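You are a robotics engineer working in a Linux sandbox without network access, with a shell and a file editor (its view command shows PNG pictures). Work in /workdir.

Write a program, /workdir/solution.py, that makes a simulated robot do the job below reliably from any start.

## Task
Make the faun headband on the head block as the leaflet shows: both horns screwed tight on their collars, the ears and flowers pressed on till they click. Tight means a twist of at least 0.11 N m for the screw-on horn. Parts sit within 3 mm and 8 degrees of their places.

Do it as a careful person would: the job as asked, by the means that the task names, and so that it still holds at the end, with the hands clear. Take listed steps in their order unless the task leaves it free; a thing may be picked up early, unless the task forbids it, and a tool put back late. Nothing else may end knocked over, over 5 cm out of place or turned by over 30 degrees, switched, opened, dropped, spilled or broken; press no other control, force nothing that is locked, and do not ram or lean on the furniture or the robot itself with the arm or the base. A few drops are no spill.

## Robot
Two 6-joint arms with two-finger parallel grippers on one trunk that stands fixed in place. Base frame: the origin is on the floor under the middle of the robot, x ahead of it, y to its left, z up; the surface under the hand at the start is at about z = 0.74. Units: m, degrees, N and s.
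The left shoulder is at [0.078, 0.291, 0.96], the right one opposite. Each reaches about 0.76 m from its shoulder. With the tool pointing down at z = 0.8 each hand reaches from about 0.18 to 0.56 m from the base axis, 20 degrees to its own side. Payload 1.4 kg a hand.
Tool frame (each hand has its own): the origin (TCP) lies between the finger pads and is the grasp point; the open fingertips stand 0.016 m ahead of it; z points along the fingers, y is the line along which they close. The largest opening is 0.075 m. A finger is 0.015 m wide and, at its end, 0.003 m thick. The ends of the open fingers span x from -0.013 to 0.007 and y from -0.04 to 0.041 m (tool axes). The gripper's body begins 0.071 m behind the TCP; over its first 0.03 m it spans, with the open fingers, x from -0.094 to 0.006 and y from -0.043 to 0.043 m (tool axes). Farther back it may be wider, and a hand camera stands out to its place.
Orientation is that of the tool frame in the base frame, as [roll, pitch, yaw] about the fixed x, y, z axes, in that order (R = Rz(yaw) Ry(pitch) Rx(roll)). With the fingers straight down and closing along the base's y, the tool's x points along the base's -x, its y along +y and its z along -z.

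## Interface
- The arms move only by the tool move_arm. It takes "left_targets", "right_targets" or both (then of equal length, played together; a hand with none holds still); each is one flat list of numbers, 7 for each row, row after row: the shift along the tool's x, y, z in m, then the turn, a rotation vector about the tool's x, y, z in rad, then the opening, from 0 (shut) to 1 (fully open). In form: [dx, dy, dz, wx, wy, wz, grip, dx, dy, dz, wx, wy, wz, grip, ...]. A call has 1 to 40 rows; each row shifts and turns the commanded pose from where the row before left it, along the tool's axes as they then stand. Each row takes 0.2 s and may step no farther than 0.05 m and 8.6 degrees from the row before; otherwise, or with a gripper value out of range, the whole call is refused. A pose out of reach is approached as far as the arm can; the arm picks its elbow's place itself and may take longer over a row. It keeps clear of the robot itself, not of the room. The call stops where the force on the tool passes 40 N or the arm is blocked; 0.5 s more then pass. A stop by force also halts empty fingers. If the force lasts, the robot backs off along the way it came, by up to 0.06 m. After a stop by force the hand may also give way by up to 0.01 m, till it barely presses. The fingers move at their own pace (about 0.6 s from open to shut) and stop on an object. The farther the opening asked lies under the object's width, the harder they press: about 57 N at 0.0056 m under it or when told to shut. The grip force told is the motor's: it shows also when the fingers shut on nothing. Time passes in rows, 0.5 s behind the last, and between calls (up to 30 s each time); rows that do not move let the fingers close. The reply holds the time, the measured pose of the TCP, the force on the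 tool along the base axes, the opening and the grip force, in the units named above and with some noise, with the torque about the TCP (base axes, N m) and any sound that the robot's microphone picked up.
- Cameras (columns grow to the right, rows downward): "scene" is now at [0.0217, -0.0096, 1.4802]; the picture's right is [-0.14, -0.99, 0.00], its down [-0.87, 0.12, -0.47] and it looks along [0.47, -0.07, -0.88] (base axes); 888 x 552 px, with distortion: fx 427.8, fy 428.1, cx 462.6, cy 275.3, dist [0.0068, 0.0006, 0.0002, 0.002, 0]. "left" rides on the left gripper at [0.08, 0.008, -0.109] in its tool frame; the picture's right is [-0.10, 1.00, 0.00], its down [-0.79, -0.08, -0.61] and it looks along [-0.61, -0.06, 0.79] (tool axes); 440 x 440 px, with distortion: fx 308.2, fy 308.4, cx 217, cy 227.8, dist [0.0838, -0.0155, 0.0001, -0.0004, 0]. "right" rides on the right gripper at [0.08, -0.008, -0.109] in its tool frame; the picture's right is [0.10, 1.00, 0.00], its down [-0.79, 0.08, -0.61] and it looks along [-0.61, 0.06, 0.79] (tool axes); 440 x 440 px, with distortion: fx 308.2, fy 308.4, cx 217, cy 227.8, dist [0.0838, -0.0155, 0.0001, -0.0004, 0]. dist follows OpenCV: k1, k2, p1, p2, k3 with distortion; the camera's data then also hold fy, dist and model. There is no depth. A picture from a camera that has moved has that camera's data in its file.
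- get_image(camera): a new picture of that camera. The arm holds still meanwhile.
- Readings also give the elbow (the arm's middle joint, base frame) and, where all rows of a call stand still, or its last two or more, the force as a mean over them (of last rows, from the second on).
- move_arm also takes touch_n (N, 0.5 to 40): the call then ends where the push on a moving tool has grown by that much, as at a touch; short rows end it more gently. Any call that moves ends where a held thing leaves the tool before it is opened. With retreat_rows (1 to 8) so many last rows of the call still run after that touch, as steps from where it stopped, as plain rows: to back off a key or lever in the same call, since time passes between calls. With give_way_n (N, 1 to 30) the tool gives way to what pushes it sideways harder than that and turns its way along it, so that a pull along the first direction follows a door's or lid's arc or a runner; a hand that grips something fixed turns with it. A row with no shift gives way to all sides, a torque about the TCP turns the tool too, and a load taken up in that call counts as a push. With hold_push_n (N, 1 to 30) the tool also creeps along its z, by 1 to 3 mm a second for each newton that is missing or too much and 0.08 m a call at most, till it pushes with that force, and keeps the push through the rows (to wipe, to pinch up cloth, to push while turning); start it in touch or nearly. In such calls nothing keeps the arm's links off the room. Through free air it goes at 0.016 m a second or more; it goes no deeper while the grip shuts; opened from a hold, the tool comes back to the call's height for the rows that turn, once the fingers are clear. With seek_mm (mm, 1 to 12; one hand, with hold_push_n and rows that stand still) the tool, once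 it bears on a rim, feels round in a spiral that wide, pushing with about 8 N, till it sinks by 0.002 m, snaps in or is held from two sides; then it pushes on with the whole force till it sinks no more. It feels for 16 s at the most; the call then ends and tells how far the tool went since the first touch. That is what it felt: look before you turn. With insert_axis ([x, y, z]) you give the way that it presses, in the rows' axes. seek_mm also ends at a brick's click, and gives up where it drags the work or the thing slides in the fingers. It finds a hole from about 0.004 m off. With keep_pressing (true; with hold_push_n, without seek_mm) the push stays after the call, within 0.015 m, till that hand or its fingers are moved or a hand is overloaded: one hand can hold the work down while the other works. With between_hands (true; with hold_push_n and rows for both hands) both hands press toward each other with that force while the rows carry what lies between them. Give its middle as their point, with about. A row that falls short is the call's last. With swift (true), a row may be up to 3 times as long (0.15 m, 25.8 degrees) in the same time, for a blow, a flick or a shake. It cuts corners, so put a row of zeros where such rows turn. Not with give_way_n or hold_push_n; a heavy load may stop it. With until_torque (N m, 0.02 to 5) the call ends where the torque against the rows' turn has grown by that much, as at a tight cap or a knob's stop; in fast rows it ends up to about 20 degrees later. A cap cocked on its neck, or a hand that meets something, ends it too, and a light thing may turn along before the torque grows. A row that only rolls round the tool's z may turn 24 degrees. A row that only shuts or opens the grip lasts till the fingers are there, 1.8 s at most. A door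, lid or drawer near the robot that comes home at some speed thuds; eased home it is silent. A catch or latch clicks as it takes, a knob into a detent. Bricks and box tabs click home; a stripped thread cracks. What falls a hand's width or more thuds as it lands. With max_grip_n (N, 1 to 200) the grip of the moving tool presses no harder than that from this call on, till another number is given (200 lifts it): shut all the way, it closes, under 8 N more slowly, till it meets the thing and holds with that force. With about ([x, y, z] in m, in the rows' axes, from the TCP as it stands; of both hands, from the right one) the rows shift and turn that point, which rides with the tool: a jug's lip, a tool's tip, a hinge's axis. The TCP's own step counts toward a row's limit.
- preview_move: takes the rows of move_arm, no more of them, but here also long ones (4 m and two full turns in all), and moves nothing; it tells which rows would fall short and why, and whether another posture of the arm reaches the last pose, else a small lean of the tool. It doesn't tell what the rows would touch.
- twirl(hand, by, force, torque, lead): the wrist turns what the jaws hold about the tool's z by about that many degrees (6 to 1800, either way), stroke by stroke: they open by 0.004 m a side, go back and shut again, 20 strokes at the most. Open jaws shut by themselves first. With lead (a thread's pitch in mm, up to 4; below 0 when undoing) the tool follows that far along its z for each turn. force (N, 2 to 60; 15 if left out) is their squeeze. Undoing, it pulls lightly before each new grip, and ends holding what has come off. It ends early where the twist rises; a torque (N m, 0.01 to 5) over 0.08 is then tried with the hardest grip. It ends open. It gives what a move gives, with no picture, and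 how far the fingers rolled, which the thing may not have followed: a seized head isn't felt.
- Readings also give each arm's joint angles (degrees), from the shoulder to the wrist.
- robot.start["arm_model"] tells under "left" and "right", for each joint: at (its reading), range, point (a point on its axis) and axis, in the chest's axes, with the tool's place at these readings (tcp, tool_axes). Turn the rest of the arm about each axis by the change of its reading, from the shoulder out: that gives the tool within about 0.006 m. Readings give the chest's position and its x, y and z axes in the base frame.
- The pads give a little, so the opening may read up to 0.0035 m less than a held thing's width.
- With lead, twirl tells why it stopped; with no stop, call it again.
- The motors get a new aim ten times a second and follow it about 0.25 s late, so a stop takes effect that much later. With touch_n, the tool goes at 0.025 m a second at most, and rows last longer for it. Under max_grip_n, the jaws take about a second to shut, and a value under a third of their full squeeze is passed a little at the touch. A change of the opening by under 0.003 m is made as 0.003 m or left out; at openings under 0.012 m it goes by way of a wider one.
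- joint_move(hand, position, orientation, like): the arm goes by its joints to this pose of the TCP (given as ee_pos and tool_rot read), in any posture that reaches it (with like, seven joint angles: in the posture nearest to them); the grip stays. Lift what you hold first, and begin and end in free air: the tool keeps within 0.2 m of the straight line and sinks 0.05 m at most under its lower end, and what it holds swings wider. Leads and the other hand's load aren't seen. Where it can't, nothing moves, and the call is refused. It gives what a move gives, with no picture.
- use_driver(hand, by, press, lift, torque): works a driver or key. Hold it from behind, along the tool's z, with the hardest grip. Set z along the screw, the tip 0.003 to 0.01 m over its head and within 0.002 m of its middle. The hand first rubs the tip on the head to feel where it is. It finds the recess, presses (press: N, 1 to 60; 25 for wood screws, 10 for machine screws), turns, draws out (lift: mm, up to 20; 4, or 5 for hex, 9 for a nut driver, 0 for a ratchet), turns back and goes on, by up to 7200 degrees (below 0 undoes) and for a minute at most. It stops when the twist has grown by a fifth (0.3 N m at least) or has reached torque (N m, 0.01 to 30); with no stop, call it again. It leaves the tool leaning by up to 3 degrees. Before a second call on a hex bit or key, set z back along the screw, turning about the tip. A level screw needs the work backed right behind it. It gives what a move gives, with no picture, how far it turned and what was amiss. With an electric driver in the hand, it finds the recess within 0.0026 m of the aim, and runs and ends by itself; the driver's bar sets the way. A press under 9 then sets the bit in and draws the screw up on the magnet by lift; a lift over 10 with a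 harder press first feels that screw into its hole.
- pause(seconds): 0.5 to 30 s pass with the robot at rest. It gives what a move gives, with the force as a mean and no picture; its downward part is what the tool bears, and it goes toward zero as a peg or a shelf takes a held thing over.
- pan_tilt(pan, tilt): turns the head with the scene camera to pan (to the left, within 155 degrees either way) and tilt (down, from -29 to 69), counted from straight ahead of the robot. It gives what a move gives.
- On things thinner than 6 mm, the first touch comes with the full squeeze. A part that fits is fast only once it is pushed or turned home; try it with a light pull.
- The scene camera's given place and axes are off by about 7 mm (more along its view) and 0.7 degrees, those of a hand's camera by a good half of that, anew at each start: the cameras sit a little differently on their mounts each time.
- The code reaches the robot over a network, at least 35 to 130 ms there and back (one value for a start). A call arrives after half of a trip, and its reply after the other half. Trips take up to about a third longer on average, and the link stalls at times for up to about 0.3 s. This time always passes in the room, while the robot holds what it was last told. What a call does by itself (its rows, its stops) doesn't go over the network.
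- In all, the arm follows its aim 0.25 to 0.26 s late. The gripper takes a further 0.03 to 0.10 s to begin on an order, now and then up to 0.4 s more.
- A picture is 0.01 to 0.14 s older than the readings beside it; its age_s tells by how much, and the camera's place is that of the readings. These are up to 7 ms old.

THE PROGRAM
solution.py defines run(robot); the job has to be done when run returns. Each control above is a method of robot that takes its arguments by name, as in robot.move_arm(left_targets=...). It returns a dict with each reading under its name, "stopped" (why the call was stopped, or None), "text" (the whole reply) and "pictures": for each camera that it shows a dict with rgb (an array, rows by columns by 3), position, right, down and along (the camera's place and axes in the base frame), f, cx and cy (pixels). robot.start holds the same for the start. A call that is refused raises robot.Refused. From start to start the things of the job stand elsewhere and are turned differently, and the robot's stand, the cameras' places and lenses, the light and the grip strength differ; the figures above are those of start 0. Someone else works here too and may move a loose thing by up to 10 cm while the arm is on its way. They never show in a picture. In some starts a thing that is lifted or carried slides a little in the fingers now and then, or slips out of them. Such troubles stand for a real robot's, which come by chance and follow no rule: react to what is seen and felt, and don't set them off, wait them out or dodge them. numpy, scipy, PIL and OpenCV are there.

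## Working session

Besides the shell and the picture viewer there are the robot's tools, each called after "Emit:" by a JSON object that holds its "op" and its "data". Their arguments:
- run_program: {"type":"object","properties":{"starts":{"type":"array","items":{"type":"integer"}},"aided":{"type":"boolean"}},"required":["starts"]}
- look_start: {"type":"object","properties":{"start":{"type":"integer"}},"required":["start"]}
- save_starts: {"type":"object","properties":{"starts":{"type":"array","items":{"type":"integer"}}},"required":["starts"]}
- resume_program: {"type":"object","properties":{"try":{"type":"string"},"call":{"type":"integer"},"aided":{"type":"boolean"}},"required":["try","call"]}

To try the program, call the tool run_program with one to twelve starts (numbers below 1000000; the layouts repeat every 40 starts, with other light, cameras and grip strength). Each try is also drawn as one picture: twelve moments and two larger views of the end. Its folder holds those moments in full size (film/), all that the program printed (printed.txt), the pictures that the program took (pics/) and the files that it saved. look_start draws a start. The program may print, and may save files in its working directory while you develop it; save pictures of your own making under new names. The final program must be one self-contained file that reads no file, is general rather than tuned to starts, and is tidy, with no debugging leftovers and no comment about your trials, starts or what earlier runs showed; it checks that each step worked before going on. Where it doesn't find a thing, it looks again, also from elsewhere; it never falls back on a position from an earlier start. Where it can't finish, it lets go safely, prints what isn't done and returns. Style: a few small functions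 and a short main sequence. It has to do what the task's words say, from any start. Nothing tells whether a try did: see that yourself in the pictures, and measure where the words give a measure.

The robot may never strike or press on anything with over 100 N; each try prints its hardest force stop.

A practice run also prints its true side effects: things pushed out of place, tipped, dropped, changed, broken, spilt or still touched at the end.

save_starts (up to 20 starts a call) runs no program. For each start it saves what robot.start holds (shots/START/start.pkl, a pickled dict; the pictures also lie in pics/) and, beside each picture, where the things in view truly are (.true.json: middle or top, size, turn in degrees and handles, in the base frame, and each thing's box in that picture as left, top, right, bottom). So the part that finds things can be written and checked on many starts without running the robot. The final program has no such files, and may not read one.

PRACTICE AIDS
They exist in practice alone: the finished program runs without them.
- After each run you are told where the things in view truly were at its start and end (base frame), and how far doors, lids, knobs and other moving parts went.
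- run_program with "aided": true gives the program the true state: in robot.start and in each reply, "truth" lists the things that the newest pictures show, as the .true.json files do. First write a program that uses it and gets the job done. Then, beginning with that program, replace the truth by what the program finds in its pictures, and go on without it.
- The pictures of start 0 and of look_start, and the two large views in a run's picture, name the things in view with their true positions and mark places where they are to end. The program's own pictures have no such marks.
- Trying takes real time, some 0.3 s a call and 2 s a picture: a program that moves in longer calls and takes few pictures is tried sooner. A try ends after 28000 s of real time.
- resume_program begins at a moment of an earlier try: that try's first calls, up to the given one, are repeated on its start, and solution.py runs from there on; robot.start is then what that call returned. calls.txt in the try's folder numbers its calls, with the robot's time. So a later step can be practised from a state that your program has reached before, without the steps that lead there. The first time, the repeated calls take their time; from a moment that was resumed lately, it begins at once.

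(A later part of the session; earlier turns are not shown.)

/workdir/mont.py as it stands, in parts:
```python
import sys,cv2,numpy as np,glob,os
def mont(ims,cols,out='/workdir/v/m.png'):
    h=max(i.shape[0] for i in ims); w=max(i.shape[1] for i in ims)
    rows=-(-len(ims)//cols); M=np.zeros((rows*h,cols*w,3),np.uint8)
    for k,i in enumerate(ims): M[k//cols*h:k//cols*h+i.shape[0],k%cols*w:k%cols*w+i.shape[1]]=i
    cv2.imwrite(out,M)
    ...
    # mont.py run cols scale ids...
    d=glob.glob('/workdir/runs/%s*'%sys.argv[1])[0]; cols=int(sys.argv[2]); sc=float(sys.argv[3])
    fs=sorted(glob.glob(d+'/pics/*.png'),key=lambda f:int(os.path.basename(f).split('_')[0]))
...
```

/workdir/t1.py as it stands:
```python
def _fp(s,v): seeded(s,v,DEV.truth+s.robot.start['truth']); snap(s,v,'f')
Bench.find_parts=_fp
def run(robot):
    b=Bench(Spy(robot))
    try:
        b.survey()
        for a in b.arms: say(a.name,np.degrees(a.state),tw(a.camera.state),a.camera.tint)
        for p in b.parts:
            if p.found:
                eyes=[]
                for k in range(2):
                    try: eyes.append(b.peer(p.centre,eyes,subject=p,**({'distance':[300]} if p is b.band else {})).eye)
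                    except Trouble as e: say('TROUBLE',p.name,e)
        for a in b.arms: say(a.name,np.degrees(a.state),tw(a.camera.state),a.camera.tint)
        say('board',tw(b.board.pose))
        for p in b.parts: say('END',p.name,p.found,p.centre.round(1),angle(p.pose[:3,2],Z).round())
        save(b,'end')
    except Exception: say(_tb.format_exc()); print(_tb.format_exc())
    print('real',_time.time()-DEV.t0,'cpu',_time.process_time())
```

Emit:
{"op": "run_program", "data": {"starts": [0], "aided": true}}

```text
start 0: the program ran to its end; ended at 210 s after 98 calls; force stops 0; side effects: none; picture: runs/008_start0/film.png
truly, at the start (base frame, m): vine headband middle [0.535, 0.23, 0.815], turned -90.0 degrees; moss collar middle [0.467, -0.432, 0.754], turned -49.0 degrees; moss collar middle [0.584, -0.186, 0.754], turned -167.0 degrees; screw-on horn middle [0.615, 0.139, 0.762], turned 90.0 degrees; left faun ear middle [0.346, 0.256, 0.753], turned 151.0 degrees; screw-on horn middle [0.447, -0.282, 0.761], turned 36.0 degrees; right faun ear middle [0.531, -0.239, 0.754], turned 13.0 degrees; red rose middle [0.461, -0.344, 0.761], turned -28.0 degrees; white daisy middle [0.413, 0.412, 0.752], turned -103.0 degrees; white daisy middle [0.331, 0.13, 0.752], turned -147.0 degrees; pink rose middle [0.453, 0.158, 0.761], turned 65.0 degrees; pink rose middle [0.377, -0.192, 0.761], turned -17.0 degrees; yellow sunflower middle [0.459, 0.292, 0.761], turned -85.0 degrees; head block middle [0.48, -0.025, 0.824], turned -90.0 degrees; dial thermometer middle [0.588, -0.555, 0.801], turned -90.0 degrees; headband board middle [0.48, -0.025, 0.754], turned -90.0 degrees
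truly, at the end (base frame, m): vine headband middle [0.535, 0.23, 0.815], turned -90.0 degrees; moss collar middle [0.467, -0.432, 0.754], turned -49.0 degrees; moss collar middle [0.584, -0.186, 0.754], turned -167.0 degrees; screw-on horn middle [0.615, 0.139, 0.762], turned 90.0 degrees; left faun ear middle [0.346, 0.256, 0.753], turned 151.0 degrees; screw-on horn middle [0.447, -0.282, 0.761], turned 36.0 degrees; right faun ear middle [0.531, -0.239, 0.754], turned 13.0 degrees; red rose middle [0.461, -0.344, 0.761], turned -28.0 degrees; white daisy middle [0.413, 0.412, 0.752], turned -103.0 degrees; white daisy middle [0.331, 0.13, 0.752], turned -147.0 degrees; pink rose middle [0.453, 0.158, 0.761], turned 65.0 degrees; pink rose middle [0.377, -0.192, 0.761], turned -17.0 degrees; yellow sunflower middle [0.459, 0.292, 0.761], turned -85.0 degrees; dial thermometer middle [0.588, -0.555, 0.801], turned -90.0 degrees; filling funnel middle [0.588, -0.65, 0.808], turned -90.0 degrees; head block middle [0.48, -0.025, 0.824], turned -90.0 degrees
real 155.97679924964905 cpu 21.34301745
```

```bash
cd /workdir && cut -c1-190 runs/008_start0/log.txt; cat > om.py <<'E'
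import sys,cv2,glob,os,numpy as np
from mont import mont
# om.py run cols size ids ; CROP=x,y,half in the 880 px picture
d=sorted(glob.glob('/workdir/runs/%s*'%sys.argv[1]),key=len)[0] if sys.argv[1]!='v' else '/workdir/v'; cols=int(sys.argv[2]); n=int(sys.argv[3]); ims=[]
for a in sys.argv[4:]:
    a,*c=a.split(':'); c=c[0] if c else os.environ.get('CROP')
    lo,hi=a.split('-') if '-' in a else (a,a)
    for k in range(int(lo),int(hi)+1):
        for f in sorted(glob.glob(f'{d}/o{k:03d}*.jpg')):
            i=cv2.imread(f)
            if c: x,y,h=map(int,c.split(',')); i=np.pad(i,((h,h),(h,h),(0,0)))[y:y+2*h,x:x+2*h]
            s=n/max(i.shape[:2]); i=cv2.resize(i,None,fx=s,fy=s,interpolation=cv2.INTER_AREA if s<1 else cv2.INTER_CUBIC)
            cv2.putText(i,os.path.basename(f)[1:-4],(4,16),0,0.55,(0,0,255),2); ims.append(i)
mont(ims,cols)
E
python3 om.py 008 4 440 4 5 13 14 20 21 26 30; df -h /workdir | tail -1; du -sh runs/008*
```

```text
[   3.7 c2]   TEXT move_arm None ["left joints allow a turn about the tool's z of: [150.0, -90.0]"]
[   7.7 c3]   TEXT move_arm None ["left joints allow a turn about the tool's z of: [120.0, -120.0]"]
[  15.2 c8]  spot headband True [540. 230. 815.] tilt 1.0
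[  15.2 c8]  spot left collar True [ 475. -435.  753.] tilt 1.0
[  15.2 c8]  spot right collar True [ 594. -188.  753.] tilt 3.0
[  15.2 c8]  spot left horn True [628. 139. 757.] tilt 101.0
[  15.2 c8]  spot right horn True [ 455. -284.  761.] tilt 99.0
[  15.2 c8]  spot left ear True [351. 254. 758.] tilt 86.0
[  15.2 c8]  spot right ear True [ 538. -240.  757.] tilt 91.0
[  15.2 c8]  spot left pink rose True [469. 160. 761.] tilt 63.0
[  15.2 c8]  spot right pink rose True [ 384. -193.  761.] tilt 2.0
[  15.2 c8]  spot left daisy True [417. 434. 752.] tilt 1.0
[  15.2 c8]  spot right daisy True [331. 111. 752.] tilt 1.0
[  15.2 c8]  spot sunflower True [466. 291. 761.] tilt 2.0
[  15.2 c8]  spot red rose True [ 468. -345.  762.] tilt 0.0
[  21.9 c9]   TEXT move_arm None ["left joints allow a turn about the tool's z of: [120.0, -120.0]"]
[  23.2 c11]   TEXT move_arm None ["left joints allow a turn about the tool's z of: [120.0, -120.0]"]
[  27.7 c13]   TEXT move_arm None ["left joints allow a turn about the tool's z of: [80.0, -160.0]"]
[  27.7 c14]  pic4 left fix [-0.  0.  0.  0. -0.  0.] 
[  32.0 c15]   TEXT move_arm None ["left joints allow a turn about the tool's z of: [210.0, -30.0]"]
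[  32.0 c16]  pic5 left fix [0. 0. 0. 0. 0. 0.] 
[  34.9 c17]   TEXT move_arm None ["left joints allow a turn about the tool's z of: [200.0, -30.0]"]
[  34.9 c18]  pic6 left fix [ 0.1 -0.4  2.1  2.1 -3.3  2.5] board:0.94
[  40.8 c19]   TEXT move_arm None ["left joints allow a turn about the tool's z of: [230.0, -10.0]"]
[  40.8 c20]  pic7 left fix [-0.2  0.   0.5  2.7  0.7  0.7] board:0.00 headband:0.00 Lear:0.69 Ldaisy:0.00 sunflower:0.00
[  47.1 c21]   TEXT move_arm None ["left joints allow a turn about the tool's z of: [110.0, -130.0]"]
[  47.1 c22]  pic8 left fix [-0.2 -1.4  1.5 -1.9  1.  -4.7] board:0.35 headband:0.88 Lpink rose:0.24 sunflower:0.80
[  51.2 c23]   TEXT move_arm None ["left joints allow a turn about the tool's z of: [180.0, -50.0]"]
[  51.2 c24]  pic9 left fix [-0.2 -0.1  0.7  1.1  1.6 -0.4] board:0.95
[  55.1 c25]   TEXT move_arm None ["left joints allow a turn about the tool's z of: [60.0, -10.0]"]
[  55.1 c26]  pic10 left fix [-0.  0. -0. -0. -0.  0.] board:0.00
[  60.5 c27]   TEXT move_arm None ["left joints allow a turn about the tool's z of: [130.0, -120.0]"]
[  68.6 c33]  pic13 right fix [-2.4  0.6  2.5 -4.8 -4.4  3.5] board:0.95
[  72.6 c35]  pic14 right fix [ 0.2  0.2 -0.  -3.8 -4.3 -0. ] board:0.89
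[  78.8 c37]  pic15 right fix [-0.1 -0.2  0.8 -1.5 -5.8  0.2] board:0.90
[  82.7 c39]  pic16 right fix [-0.3 -0.1 -0.6 -6.7  1.4  0.6] board:0.78 Lcollar:0.99 Rhorn:0.79 red rose:0.89
[  88.4 c41]  pic17 right fix [-0.2  0.4  0.3  1.   0.1  1. ] board:0.96 Lcollar:1.00 Rcollar:0.97 Rhorn:0.84 Rear:0.90 Rpink rose:1.00 red rose:0.97
[  93.2 c43]  pic18 right fix [-0.1  0.  -0.5  0.6 -0.5 -0.4] board:0.97
[  96.9 c45]  pic19 right fix [ 0.  -0.1 -0.3  1.2 -0.7  0.7] board:0.98
[ 102.3 c46] left [[-0.73 -0.65  0.99 -0.94 -0.01  2.59]
 [ 0.78  0.59 -0.48 -0.26  0.27 -0.37]
 [-0.38  0.08  0.16  0.04 -0.36  0.43]
 [ 0.    0.14  0.09  0.06 -0.02  0.29]
 [ 0.   -0.01  0.01 -0.05 -0.02  0.08]
 [ 0.01  0.   -0.    0.    0.   -0.01]
 [-0.   -0.    0.    0.   -0.    0.  ]] [ -28.5  -31.3   91.9   77.3    7.9 -110.4] [ 0.18 -0.05 -0.07]
[ 102.3 c46] right [[-2.1   0.05 -0.14  1.59 -2.58  0.36]
 [-0.13 -0.6   0.16  0.25  0.71 -0.13]
 [-0.9   0.4  -0.11 -0.09 -0.18 -0.41]
 [ 0.    0.28  0.39  0.16  0.35  0.26]
 [ 0.    0.   -0.    0.09 -0.03  0.03]
 [-0.03  0.   -0.   -0.02 -0.    0.  ]
 [ 0.    0.    0.   -0.    0.   -0.  ]] [ -30.2  -27.6   81.3   79.3   -9.5 -106.4] [ 0.12 -0.02 -0.07]
[ 106.0 c47]   TEXT move_arm None ["left joints allow a turn about the tool's z of: [110.0, -130.0]"]
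[ 106.0 c48]  pic20 left fix [-0.1 -0.3  0.3 -1.3  1.3 -0.6] board:0.00 headband:0.00 Lpink rose:0.48 sunflower:0.74
[ 113.0 c50]  pic21 right fix [-0.2  0.6 -0.2  2.9  1.   0.7] board:0.89 headband:0.92 Lhorn:0.68 Lear:0.96 Lpink rose:0.35 sunflower:0.89
[ 119.2 c52]  pic22 right fix [ 0.2 -0.2 -0.  -1.5 -0.2 -1.4] board:0.99 Lcollar:0.91 red rose:0.86
[ 123.6 c54]  pic23 right fix [ 0.1  0.   0.2 -1.5 -0.7 -1.2] board:0.79 Lcollar:0.98 Rhorn:0.75 Rear:0.81 red rose:0.79
[ 127.5 c56]  pic24 right fix [ 0.1  0.2 -0.5 -1.1 -1.3  0.1] board:0.86 Rcollar:0.96 Rear:0.94
[ 132.6 c58]  pic25 right fix [-0.1 -0.1  0.1 -0.7 -0.   0. ] board:0.90 Rcollar:0.95 Rear:0.91
[ 137.3 c60]  pic26 right fix [ 0.2  0.3 -0.3  2.6  0.   2.3] board:0.88 headband:0.92 Lhorn:0.66 Lpink rose:0.37
[ 140.4 c62]  pic27 right fix [ 0.1  0.   0.2  0.7 -2.3 -0.2] board:0.89 headband:0.90 Lhorn:0.71 Lpink rose:0.57 sunflower:0.87
[ 146.5 c64]  pic28 right fix [-0.  -0.1  0.4 -0.1 -0.7  0. ] board:0.92 Lcollar:0.97 Rhorn:0.84 Rear:0.91 Rpink rose:0.77 red rose:0.92
[ 150.4 c66]  pic29 right fix [ 0.1  0.1  0.  -0.7 -0.1 -1. ] board:0.93 Rhorn:0.76 Rear:0.87 Rpink rose:0.96 red rose:0.92
[ 153.4 c67]   TEXT move_arm None ["left joints allow a turn about the tool's z of: [100.0, -140.0]"]
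[ 153.4 c68]  pic30 left fix [-0.1  0.  -0.1 -0.3 -0.1 -0.8] board:0.00 Lear:0.83 Lpink rose:0.30 Rdaisy:0.21
[ 158.0 c69]   TEXT move_arm None ["left joints allow a turn about the tool's z of: [210.0, -30.0]"]
[ 158.0 c70]  pic31 left fix [ 0.2 -0.2 -0.3 -1.2 -1.3 -1.2] board:0.00 Lear:0.00 Ldaisy:0.28 sunflower:0.70
[ 160.4 c72]  pic32 right fix [ 0.2  0.1 -0.   0.4 -0.5 -1.1] board:0.90 Rcollar:0.97 Rhorn:0.80 Rear:0.90 Rpink rose:0.91
[ 165.6 c74]  pic33 right fix [-0.  -0.1  0.1 -0.3 -0.3 -0.3] board:0.98 Rcollar:0.98 Rhorn:0.94 Rear:0.86
[ 168.1 c75]   TEXT move_arm None ["left joints allow a turn about the tool's z of: [200.0, -40.0]"]
[ 168.1 c76]  pic34 left fix [ 0.1  0.1 -0.2 -1.1 -1.1 -0.6] board:0.89 headband:0.93 Lhorn:0.59 Lear:0.95 Lpink rose:0.30 sunflower:0.94
[ 172.6 c77]   TEXT move_arm None ["left joints allow a turn about the tool's z of: [110.0, -130.0]"]
[ 172.6 c78]  pic35 left fix [-0.1 -0.2 -0.2 -0.8  0.6 -0.3] board:0.87 headband:0.92 Lhorn:0.34 Lpink rose:0.18
[ 175.4 c80]  pic36 right fix [ 0.  -0.   0.2 -0.3 -0.3  0.2] board:0.99 Rhorn:0.94 Rear:1.00 Rpink rose:0.93
[ 179.3 c82]  pic37 right fix [ 0.3  0.3 -0.1  1.1 -1.3  1.5] board:0.85 Rcollar:0.99 Rhorn:0.94 Rear:0.85 Rpink rose:0.91 red rose:0.97
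[ 182.8 c83]   TEXT move_arm None ["left joints allow a turn about the tool's z of: [120.0, -120.0]"]
[ 182.8 c84]  pic38 left fix [ 0.2 -0.5  0.2 -2.9 -1.8 -0.2] board:0.91
[ 188.4 c85]   TEXT move_arm None ["left joints allow a turn about the tool's z of: [20.0, -220.0]"]
[ 188.4 c86]  pic39 left fix [ 0.  0.  0.  0. -0.  0.] 
[ 190.3 c87]   TEXT move_arm None ["right hand out of reach, approached as far as the arm can: row 6 (row 6: the arm would meet the robot's body; short by 0.014 m and 2.0 degrees)"]
[ 190.3 c88]  pic40 right fix [ 0.2  0.1 -0.   0.5 -0.7  1.5] board:0.91 Lpink rose:0.16
[ 193.9 c89]   TEXT move_arm None ["left joints allow a turn about the tool's z of: [50.0, -190.0]"]
[ 193.9 c90]  pic41 left fix [-0.  0. -0.  0. -0.  0.] 
[ 196.7 c91]   TEXT move_arm None ["left joints allow a turn about the tool's z of: [50.0, -190.0]"]
[ 196.7 c92]  pic42 left fix [ 0. -0.  0.  0. -0.  0.] 
[ 201.4 c93]   TEXT move_arm None ["left joints allow a turn about the tool's z of: [160.0, -80.0]"]
[ 201.4 c94]  pic43 left fix [-0.  0. -0.  0. -0.  0.] 
[ 206.6 c96]  pic44 right fix [-0.2 -0.2  0.2 -1.4  1.2 -0.8] board:1.00 Lcollar:1.00
[ 209.9 c98]  pic45 right fix [ 0.   0.  -0.   0.1 -0.1  0.1] Lcollar:1.00
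[ 209.9 c98] left [[-0.75 -1.61  0.98 -0.89  0.08  2.86]
 [ 0.2  -0.09 -0.81 -0.81  0.    0.2 ]
 [ 0.34 -0.5  -0.38  0.16  0.05 -0.1 ]
 [ 0.    0.65  0.3  -0.02  0.12  0.23]
 [ 0.   -0.01  0.01 -0.03  0.04  0.07]
 [-0.01  0.   -0.   -0.01 -0.01 -0.  ]
 [-0.   -0.   -0.   -0.    0.   -0.  ]] [ -28.6  -31.3   91.9   78.4    7.9 -112.2] [ 0.17 -0.05 -0.04]
[ 209.9 c98] right [[-1.91  0.03  0.13  1.57 -2.45  0.71]
 [-0.05 -0.26 -0.06 -0.01  0.25 -0.07]
 [-0.18  0.41 -0.68 -0.4   0.45 -0.12]
 [ 0.    0.26  0.55  0.23 -0.03  0.  ]
 [ 0.    0.    0.    0.1   0.12  0.01]
 [ 0.02  0.   -0.   -0.02 -0.   -0.01]
 [-0.   -0.01 -0.01 -0.01 -0.    0.  ]] [ -30.2  -27.5   81.3   79.    -9.6 -106.4] [ 0.14 -0.02 -0.06]
[ 209.9 c98] board [  0.2   0.4  -1.2 475.3 -29.  748.7]
[ 209.9 c98] END headband True [532.3 225.  815.7] 1.0
[ 209.9 c98] END left collar True [ 453.4 -436.7  752.2] 0.0
[ 209.9 c98] END right collar True [ 576.4 -192.4  752.7] 1.0
[ 209.9 c98] END left horn True [614.6 134.6 758. ] 96.0
[ 209.9 c98] END right horn True [ 437.1 -285.4  759.5] 103.0
[ 209.9 c98] END left ear True [346.6 254.4 754.8] 88.0
[ 209.9 c98] END right ear True [ 522.1 -244.2  751.9] 90.0
[ 209.9 c98] END left pink rose True [459.2 155.4 761.2] 55.0
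[ 209.9 c98] END right pink rose True [ 368.8 -193.9  759.8] 1.0
[ 209.9 c98] END left daisy True [412.3 432.5 753. ] 1.0
[ 209.9 c98] END right daisy True [319.6 111.1 753.2] 2.0
[ 209.9 c98] END sunflower True [460.9 289.3 761. ] 1.0
[ 209.9 c98] END red rose True [ 449.4 -348.2  759.2] 0.0
[ 209.9 c98] CHECKPOINT end
/dev/vda        252G  1.8G   80G   3% /
51M	runs/008_start0
```

View /workdir/v/m.png

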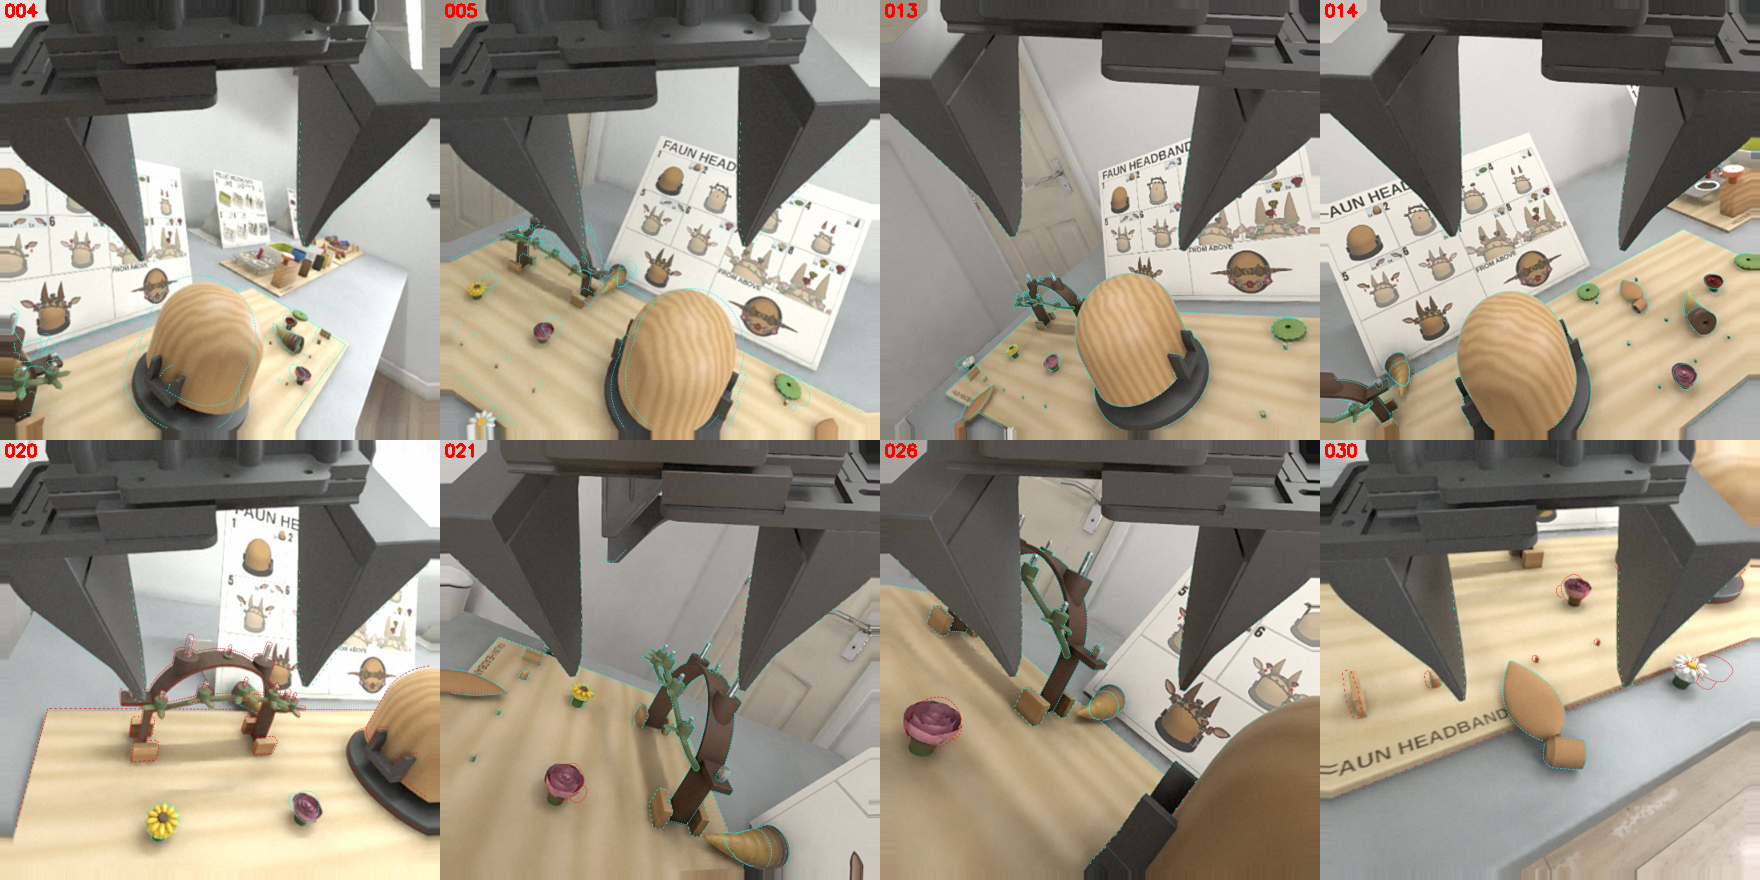

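```bash
cd /workdir && ls && wc -l src/*.py devtail.py t1.py && cat src/01_geometry.py src/02_shape.py src/03_kin.py
```

```text
ba0.py
dev.py
devtail.py
ed.py
ex1.py
ex2.py
ex3.py
ex3b.py
ex4.py
exlib.py
f1.py
f2.py
g1.pkl
g1.py
g2.pkl
g2.py
g3.py
hand.pkl
k1.py
k2.py
k3.py
k4.py
k5.py
kin.py
lm.py
mk.sh
models.py
mont.py
off1.py
om.py
pics
plot.py
runs
shots
solution.py
src
start0
t1.py
truth.py
v
zoom.py
   79 src/01_geometry.py
   83 src/02_shape.py
   69 src/03_kin.py
  112 src/04_models.py
   83 src/05_belief.py
  184 src/06_vision.py
  175 src/07_arm.py
   87 src/08_parts.py
   76 src/09_space.py
  175 src/10_bench.py
   67 devtail.py
   19 t1.py
 1209 total
"""Makes the faun headband on the head block. Lengths are in millimetres, forces in newtons.

Outlines of solid models are fitted to the pictures. One Kalman filter holds the poses of all things together
with the errors of arms and cameras, so each picture also calibrates the robot.
"""
import itertools
from collections import namedtuple
from functools import cached_property, lru_cache

import cv2
import numpy as np
from scipy.linalg import block_diag
from scipy.ndimage import gaussian_filter1d
from scipy.spatial import ConvexHull, cKDTree
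from scipy.spatial.transform import Rotation

X, Y, Z = np.eye(3)


class Trouble(Exception):
    """A step did not go as planned."""


# ---------------------------------------------------------------- poses

def unit(v):
    v = np.asarray(v, float)
    return v / np.maximum(np.linalg.norm(v, axis=-1, keepdims=True), 1e-12)


def pose(axes=None, at=(0, 0, 0)):
    T = np.eye(4)
    if axes is not None:
        T[:3, :3] = axes
    T[:3, 3] = at
    return T


def shift(v):
    return pose(at=v)


def turn(axis, degrees, about=(0, 0, 0)):
    R = cv2.Rodrigues(unit(axis) * np.radians(degrees))[0]
    return pose(R, about - R @ np.asarray(about, float))


def inverse(T):
    return np.linalg.inv(T)


def apply(T, points):
    """Points moved by one pose or by each of a stack of poses."""
    points = np.asarray(points, float)
    offset = T[..., None, :3, 3] if points.ndim > 1 else T[..., :3, 3]
    return points @ np.swapaxes(T[..., :3, :3], -1, -2) + offset


def from_twist(twist):
    return pose(cv2.Rodrigues(np.array(twist[:3], float))[0], twist[3:])


def to_twist(T):
    return np.r_[Rotation.from_matrix(T[:3, :3]).as_rotvec(), T[:3, 3]]


def adjoint(T):
    """Carries a small twist from the frame T into T's parent frame."""
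    R = T[:3, :3]
    return np.block([[R, np.zeros((3, 3))], [np.cross(T[:3, 3], R.T).T, R]])


def angle(a, b):
    return np.degrees(np.arccos(np.clip(np.sum(unit(a) * unit(b), -1), -1, 1)))


def spread(degrees, mm):
    """The covariance of a twist with these standard deviations."""
    return np.diag(np.r_[np.radians(degrees) * np.ones(3), mm * np.ones(3)] ** 2)


# ---------------------------------------------------------------- solids

def box(low, high):
    return np.array(list(itertools.product(*zip(low, high))), float)


def lathe(profile, at=(0, 0, 0), sides=20):
    """Points of a body of revolution about z, from (radius, height) pairs."""
    a = np.arange(sides) * 2 * np.pi / sides
    return np.vstack([np.c_[r * np.cos(a), r * np.sin(a), np.full(sides, z)] for r, z in profile]) + at


def rod(a, b, radius):
    along = np.subtract(b, a)
    side = unit(np.cross(along, Z + 1e-3 * Y))
    axes = np.c_[side, np.cross(unit(along), side), unit(along)]
    return apply(pose(axes, a), lathe([(radius, 0), (radius, np.linalg.norm(along))], sides=10))


class Shape:
    """A rigid thing made of convex pieces, each given as (colour, points)."""

    def __init__(self, pieces, step=2.5):
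        self.pieces, self.step = pieces, step
        self.colours = np.array([colour for colour, _ in pieces])
        self.points = np.vstack([points for _, points in pieces])
        self.centre = (self.points.min(0) + self.points.max(0)) / 2
        self.radius = np.linalg.norm(self.points - self.centre, axis=1).max()
        self.centres = np.array([(p.min(0) + p.max(0)) / 2 for _, p in pieces])
        self.radii = np.array([np.linalg.norm(p - c, axis=1).max() for (_, p), c in zip(pieces, self.centres)])
        self.planes, edges, first = [], [], 0
        for k, (_, points) in enumerate(pieces):
            hull = ConvexHull(points)
            self.planes.append(np.unique(hull.equations.round(4), axis=0))
            normals = hull.equations[:, :3]
            for face, corner in np.argwhere(hull.neighbors > np.arange(len(normals))[:, None]):
                other = hull.neighbors[face, corner]
                if normals[face] @ normals[other] < 0.99999:
                    a, b = np.delete(hull.simplices[face], corner)
                    n = int(np.ceil(np.linalg.norm(points[a] - points[b]) / step))
                    edges += [(k, first + a, first + b, (i + 0.5) / n, 1 / n, *normals[face], *normals[other])
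                              for i in range(n)]
            first += len(points)
        edges = np.array(edges)
        self.piece, self.a, self.b = edges[:, :3].T.astype(int)
        self.share = edges[:, 3:4]
        run = self.points[self.b] - self.points[self.a]
        self.middle, self.run = self.points[self.a] + run * edges[:, 3:4], run * edges[:, 4:5]
        self.faces = edges[:, 5:].reshape(-1, 2, 3)

    @cached_property
    def skin(self):
        """Points spread all over the surface."""
        found = [self.points]
        for _, points in self.pieces:
            for corners in points[ConvexHull(points).simplices]:
                n = int(np.linalg.norm(corners - np.roll(corners, 1, 0), axis=1).max() / self.step) + 1
                i, j = np.triu_indices(n + 1)
                found.append(np.c_[i, j - i, n - j] @ corners / n)
        found = np.vstack(found)
        return found[np.unique(np.round(found / self.step * 1.3), axis=0, return_index=True)[1]]

    def rim(self, eye):
        """Which bits of edge lie on a piece's outline as seen from the eye."""
        facing = np.einsum('nij,nj->ni', self.faces, eye - self.middle)
        return np.flatnonzero(facing[:, 0] * facing[:, 1] < 0)

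    def hit(self, eye, rays):
        """How far along each ray the shape is first met, and which piece that is."""
        depth, piece = np.full(len(rays), np.inf), np.full(len(rays), -1)
        to = self.centres - eye
        along = np.maximum(unit(rays) @ to.T, 0)
        near = (to ** 2).sum(1) - along ** 2 < self.radii ** 2
        for k in np.flatnonzero(near.any(0)):
            i, planes = np.flatnonzero(near[:, k]), self.planes[k]
            slope = rays[i] @ planes[:, :3].T + 1e-12
            t = -(planes[:, :3] @ eye + planes[:, 3]) / slope
            enter, leave = np.where(slope < 0, t, 0).max(1), np.where(slope > 0, t, np.inf).min(1)
            met = (enter < leave) & (enter < depth[i])
            depth[i[met]], piece[i[met]] = enter[met], k
        return depth, piece


# ---------------------------------------------------------------- kinematics

SHOULDER_OUT, UPPER_ARM, FOREARM, FOREARM_BEND, WRIST = 20.0, 264.0, 252.24, np.radians(13.76), 74.1
TOOL = np.array([44.0, 0, 166.2])
LIMITS = np.radians([(-120, 120), (-60, 118), (19, 170), (-88, 88), (-88, 88), (-118, 118)])


def spin(axis, radians):
    """Rotation matrices about base axis 0, 1 or 2."""
    i, j = (axis + 1) % 3, (axis + 2) % 3
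    R = np.zeros(np.shape(radians) + (3, 3))
    R[..., axis, axis] = 1
    R[..., i, i] = R[..., j, j] = np.cos(radians)
    R[..., j, i], R[..., i, j] = np.sin(radians), -np.sin(radians)
    return R


def chain(base, q):
    """The tool's pose and a point and the axis of each joint, for one or many postures."""
    q = np.moveaxis(np.asarray(q, float), -1, 0)
    swing = spin(2, q[0])
    pitched = swing @ spin(1, q[1] + q[2] + q[3])
    R = pitched @ spin(0, q[4]) @ spin(2, q[5])
    shoulder = base + SHOULDER_OUT * swing[..., 0]
    elbow = shoulder + UPPER_ARM * (swing @ spin(1, q[1]))[..., 2]
    wrist = elbow + FOREARM * (swing @ spin(1, q[1] + q[2] - FOREARM_BEND))[..., 2]
    hub = wrist + WRIST * pitched[..., 2]
    T = np.zeros(R.shape[:-2] + (4, 4))
    T[..., :3, :3], T[..., :3, 3], T[..., 3, 3] = R, hub + R @ TOOL, 1
    points = np.stack([base + 0 * hub, shoulder, elbow, wrist, hub, hub], -2)
    axes = np.stack([swing[..., 2], *[swing[..., 1]] * 3, pitched[..., 0], R[..., 2]], -2)
    return T, points, axes


def posture(base, T):
    """The joint angles for one or many tool poses."""
    R = T[..., :3, :3]
    x, y, z = np.moveaxis(T[..., :3, 3] - R @ TOOL - base, -1, 0)
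    swing = np.arctan2(y, x)
    M = spin(2, -swing) @ R
    pitch = np.arctan2(M[..., 0, 2], M[..., 2, 2]) % (2 * np.pi)
    out, up = np.hypot(x, y) - SHOULDER_OUT - WRIST * np.sin(pitch), z - WRIST * np.cos(pitch)
    bend = np.arccos(np.clip((out ** 2 + up ** 2 - UPPER_ARM ** 2 - FOREARM ** 2) / (2 * UPPER_ARM * FOREARM), -1, 1))
    lift = np.arctan2(out, up) - np.arctan2(FOREARM * np.sin(bend), UPPER_ARM + FOREARM * np.cos(bend))
    elbow = bend + FOREARM_BEND
    return np.stack([swing, lift, elbow, pitch - lift - elbow, -np.arcsin(np.clip(M[..., 1, 2], -1, 1)),
                     np.arctan2(M[..., 1, 0], M[..., 1, 1])], -1)


def room(q):
    """Degrees left to the nearest joint limit; below zero the posture is out of reach."""
    return np.degrees(np.minimum(q - LIMITS[:, 0], LIMITS[:, 1] - q).min(-1))


def jacobian(base, q, at):
    """Turn and shift of the point `at`, in base axes, for each joint's radian."""
    _, points, axes = chain(base, q)
    return np.vstack([axes.T, np.cross(axes, at - points).T])


def load(base, q):
    """The share of a typical full load that the arm's weight puts on each joint."""
    T, points, axes = chain(base, q)
    ends = np.concatenate([points[..., 2:, :], apply(T, (-30, 0, -80))[..., None, :]], -2)
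    masses = np.array([1.25, 0.75, 0.3, 0.3, 0.7]) * (np.arange(5) >= np.arange(6)[:, None] - 1)
    lever = masses @ ends - masses.sum(1)[:, None] * points
    return (np.cross(Z, lever) * axes).sum(-1) / (1, 700, 600, 100, 40, 10)
```

```bash
cd /workdir && cat src/04_models.py src/05_belief.py
```

```text
# ---------------------------------------------------------------- what the things look like

# Mean and scatter of log brightness, log red/green and log green/blue. 'none' only hides what lies behind it.
COLOURS = {
    'board': ((5.00, 0.17, 0.33), (0.35, 0.05, 0.10)),
    'peg': ((4.55, 0.33, 0.50), (0.35, 0.10, 0.15)),
    'head': ((4.70, 0.33, 0.55), (0.40, 0.06, 0.14)),
    'dark': ((3.90, 0.00, 0.00), (0.45, 0.06, 0.08)),
    'hand': ((3.70, 0.03, 0.03), (0.50, 0.10, 0.14)),
    'steel': ((4.80, 0.02, 0.02), (0.50, 0.07, 0.08)),
    'brown': ((3.90, 0.35, 0.15), (0.45, 0.10, 0.10)),
    'green': ((4.10, -0.25, 0.55), (0.50, 0.12, 0.20)),
    'moss': ((4.50, -0.25, 0.55), (0.50, 0.12, 0.20)),
    'root': ((3.90, 0.35, 0.30), (0.45, 0.10, 0.20)),
    'horn': ((4.40, 0.27, 0.70), (0.40, 0.07, 0.25)),
    'ear': ((4.70, 0.38, 0.35), (0.35, 0.07, 0.10)),
    'yellow': ((4.40, 0.25, 1.30), (0.50, 0.10, 0.40)),
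    'white': ((5.10, 0.00, 0.03), (0.30, 0.04, 0.06)),
    'red': ((3.30, 1.40, 0.00), (0.60, 0.40, 0.20)),
    'pink': ((4.10, 0.70, -0.25), (0.50, 0.20, 0.12)),
}
NUMBER = {colour: k + 1 for k, colour in enumerate(COLOURS)}
BOARD_HALF, BOARD_THICK = np.array([135.0, 420.0]), 9.0
REST, COLLAR_THICK = 38.4, 9.4
STUD, EAR_PEG, CROWN = np.array([0, 41.1, 113.4]), np.array([0, 86.0, 65.3]), np.array([0, 0, 117.7])
VINE = np.array([(-47.1, 0, 111.6), (-44.1, 34.1, 105.6), (-35.1, 66.1, 88.6)])
MIRROR = np.array([1, -1, 1])


def both_sides(pieces):
    return pieces + [(colour, points * MIRROR) for colour, points in pieces]


def post(at, radius, height):
    return lathe([(radius, 0), (radius, height - 1), (radius - 0.8, height)], at, sides=10)


def stand_pieces():
    """The head block with its two rests, and the holders on the board around it."""
    dome = [(np.cos(a), 85.3 + 65.2 * np.sin(a) ** 1.04) for a in np.radians(np.linspace(0, 87, 12))]
    cheek = np.array([(x, y, z) for x, z in ((12, REST), (21.5, REST), (17.7, 65), (22, 65)) for y in (60, 78)])
    side = [('dark', cheek), ('dark', cheek * (-1, 1, 1)), ('dark', box((-21.5, 62, 32), (21.5, 78.7, REST))),
            ('peg', post((-85.4, 335, 0), 4.3, 9)), ('peg', box((-97, 377.5, 0), (-74, 381.7, 17.5))),
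            *[('peg', post((-90, y, 0), 2, 4)) for y in (140, 200, 260)]]
    return [('head', lathe([(1, 30.5), *dome], sides=40) * (76, 66, 1)), ('dark', lathe([(40, 12), (40, 31)])),
            ('dark', lathe([(81.7, 0), (81.7, 11), (78.5, 12.7)], sides=48)), *both_sides(side),
            *[('peg', box((x - 4.3, y - 11.5, 0), (x + 4.3, y + 11.5, 18.5))) for x in (57, 93) for y in (187.3, 323.3)],
            *[('peg', post((75, y, 0), 2.7, 7)) for y in (-160, -245)],
            *[('peg', post((-20, y, 0), 3, 5)) for y in (-150, -220)]]


def band_shape():
    bow = [(70 * np.cos(a), 45.3 + 69.6 * np.sin(a), np.cos(a), np.sin(a)) for a in np.radians(range(0, 91, 10))]
    cuts = [[(x, y - d * ny, z - d * nz) for x in (-13, 13) for d in (0, 3.3)] for y, z, ny, nz in [(70, 0, 1, 0), *bow]]
    boss = lathe([(11.4, 0), (11.4, -14.3)], sides=24)
    boss[24:, 2] -= 0.8 * boss[24:, 1]
    twig = [*(VINE - 9.9 * Z), (-23.9, 72.1, 67.9), (-11.5, 71.2, 58.2)]
    leaf = np.array([(0, -2.7, 0), (0, 2.7, 0), (13.6, -3, 0), (13.6, 3, 0), (17.6, 0, 0), (13.6, 0, 2), (13.6, 0, -2)])
    side = [('brown', np.vstack(pair)) for pair in zip(cuts, cuts[1:])]
    side += [('brown', boss + STUD), ('steel', post(STUD, 3, 18.8)),
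             ('brown', box((-8.8, 66, 60.3), (8.8, 95, 65.3))), ('steel', post(EAR_PEG, 3.3, 11))]
    side += [('green', rod(a, b, 2.5)) for a, b in zip(twig, twig[1:])]
    side += [('green', apply(turn(Z, 180 - yaw), leaf) + VINE[k] - 7 * Z)
             for k, yaw in ((0, 38), (1, -18), (1, 58), (2, 2), (2, 78))]
    knots = [*VINE, *(VINE[1:] * MIRROR)]
    return Shape([*both_sides(side), ('green', lathe([(5.1, -4), (5.1, 0)], CROWN)),
                  *[('green', lathe([(5.5, -10), (5.5, 0)], at)) for at in knots],
                  *[('steel', post(at, 1.5, 8.2)) for at in [*knots, CROWN]]])


def horn_shape():
    middle = np.c_[(0, 0, 1, 3.5, 7.3, 12.7, 19.6, 26.8), np.zeros(8), np.linspace(0, 74, 8)]
    along = [Z, *unit(np.gradient(middle, axis=0))[1:]]
    rings = [apply(pose(np.c_[np.cross(Y, z), Y, z], at), lathe([(r, 0)]))
             for at, z, r in zip(middle, along, (17.1, 16.3, 14.9, 13, 10.6, 7.6, 4.5, 1.1))]
    return Shape([('root' if k < 2 else 'horn', np.vstack(rings[k:k + 2])) for k in range(7)])


def ear_shape(side):
    widths = (3.4, 8.2, 13.2, 16.8, 18.5, 17.6, 14.6, 10.2, 5.8, 1)
    leaf = lathe(zip(widths, (0, 4, 10, 18, 27, 36, 45, 54, 61, 67.1)), sides=16) * (0.3, 1, 1)
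    return Shape([('ear', lathe([(8.5, 0), (8.5, 18), (5, 22.1)])),
                  ('ear', apply(LEAF, leaf) * (1, side, 1))])


def flower_shape(colour, bloom):
    return Shape([('green', lathe([(6.2, 0), (6.9, bloom[0][1])])), (colour, lathe(bloom))])


# Along a finger: tool z, its far edge in tool x, and its inner and outer face.
FINGER = np.array([(-74, -92, 1.2, 26), (-58, -92, 1.2, 25), (-44, -57.4, 0.9, 19.5), (-29, -37.8, 0.6, 13.3),
                   (-14, -27.5, 0.3, 7.1), (12.6, -4.9, -0.3, 2.45)])


@lru_cache(maxsize=40)
def hand_shape(opening):
    cuts = [[(x, y + opening / 2, z) for x in (far, 7.1) for y in faces] for z, far, *faces in FINGER]
    finger = [('hand' if k else 'none', np.vstack(cuts[k:k + 2])) for k in range(5)]
    return Shape([*both_sides(finger), ('none', box((-94, -45, -92), (9, 45, -58))),
                  ('none', lathe([(32, -200), (32, -92)], (-44, 0, 0))), ('none', box((64, -24, -136), (104, 24, -112)))], 4)


LEAF = shift((1.1, 6.6, 16.2)) @ turn(X, -62.3)
ROSE, DAISY = [(8.6, 11.3), (12.2, 14.6), (13.5, 21), (8.2, 23.9)], [(8.3, 12), (11.8, 14), (12.4, 20.8), (5.9, 22.8)]
STAND = Shape(stand_pieces(), 4)
BOARD = Shape([*STAND.pieces, *[('board', box((x, y, -BOARD_THICK), (x + 134.5, y + 140, 0)))
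                                for x in (-134.5, 0) for y in range(-420, 420, 140)]], 5)
BAND, HORN = band_shape(), horn_shape()
COLLAR = Shape([('moss', lathe([(18.1, 0), (20.1, 2.8), (19.6, 6.5), (14, COLLAR_THICK)], sides=32))])
LINKS = [Shape([('none', lathe([(45, -35), (45, length + 35)], sides=10))], 15) for length in (UPPER_ARM, FOREARM, WRIST)]


# ---------------------------------------------------------------- what is known, and how well

class Belief:
    """One covariance over the errors of all frames."""

    def __init__(self):
        self.cov, self.frames = np.zeros((0, 0)), []

    def add(self, frame, doubt):
        self.frames.append(frame)
        self.cov = block_diag(self.cov, doubt)
        return slice(len(self.cov) - len(doubt), len(self.cov))

    def states(self):
        return [frame.state for frame in self.frames]

    def correct(self, states, step):
        for frame, state in zip(self.frames, states):
            frame.correct(state, step[frame.span])

    def gain(self, slope, weight):
        shared = self.cov @ slope.T
        return shared @ np.linalg.inv(np.eye(len(slope)) + weight @ slope @ shared)

    def narrow(self, slope, weight):
        self.cov = self.cov - self.gain(slope, weight) @ weight @ (slope @ self.cov)
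        self.cov = (self.cov + self.cov.T) / 2

    def restate(self, span, slope, doubt=0):
        """Replaces some errors by a mix of the present ones, plus new doubt."""
        self.cov[span] = slope @ self.cov
        self.cov[:, span] = self.cov @ slope.T
        self.cov[span, span] += doubt


class Frame:
    """An uncertain pose that rides on a parent frame."""

    def __init__(self, belief, parent, state, doubt, shape=None):
        self.belief, self.parent, self.state, self.shape = belief, parent, state, shape
        self.span = belief.add(self, doubt)

    @property
    def pose(self):
        return self.parent.pose @ self.state if self.parent else self.state

    @property
    def centre(self):
        return apply(self.pose, self.shape.centre)

    def correct(self, state, step):
        self.state = state @ from_twist(step)

    def slope(self):
        """The twist of this frame for each error in the belief."""
        own = np.eye(6, len(self.belief.cov), self.span.start)
        return own + adjoint(inverse(self.state)) @ self.parent.slope() if self.parent else own

    def slope_from(self, other):
        return self.slope() - adjoint(inverse(self.pose) @ other.pose) @ other.slope()

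    def ride_on(self, parent):
        self.belief.restate(self.span, self.slope_from(parent))
        self.parent, self.state = parent, inverse(parent.pose) @ self.pose

    def loosen(self, degrees, mm, about=None):
        """Allows for a move along the parent's axes, turning about the middle or a given point of this frame."""
        carry = adjoint(pose(self.state[:3, :3].T, self.shape.centre if about is None else about))
        self.belief.cov[self.span, self.span] += carry @ spread(degrees, mm) @ carry.T

    def put(self, parent, T, degrees, mm):
        """Forgets what was known of this frame and starts anew from a pose in the base frame."""
        self.parent, self.state = parent, inverse(parent.pose) @ T if parent else T
        self.belief.restate(self.span, np.zeros((6, len(self.belief.cov))))
        self.loosen(degrees, mm)


class Camera(Frame):
    def __init__(self, belief, parent, state, doubt, name):
        super().__init__(belief, parent, state, doubt)
        self.name, self.tint = name, np.zeros(3, np.float32)
```

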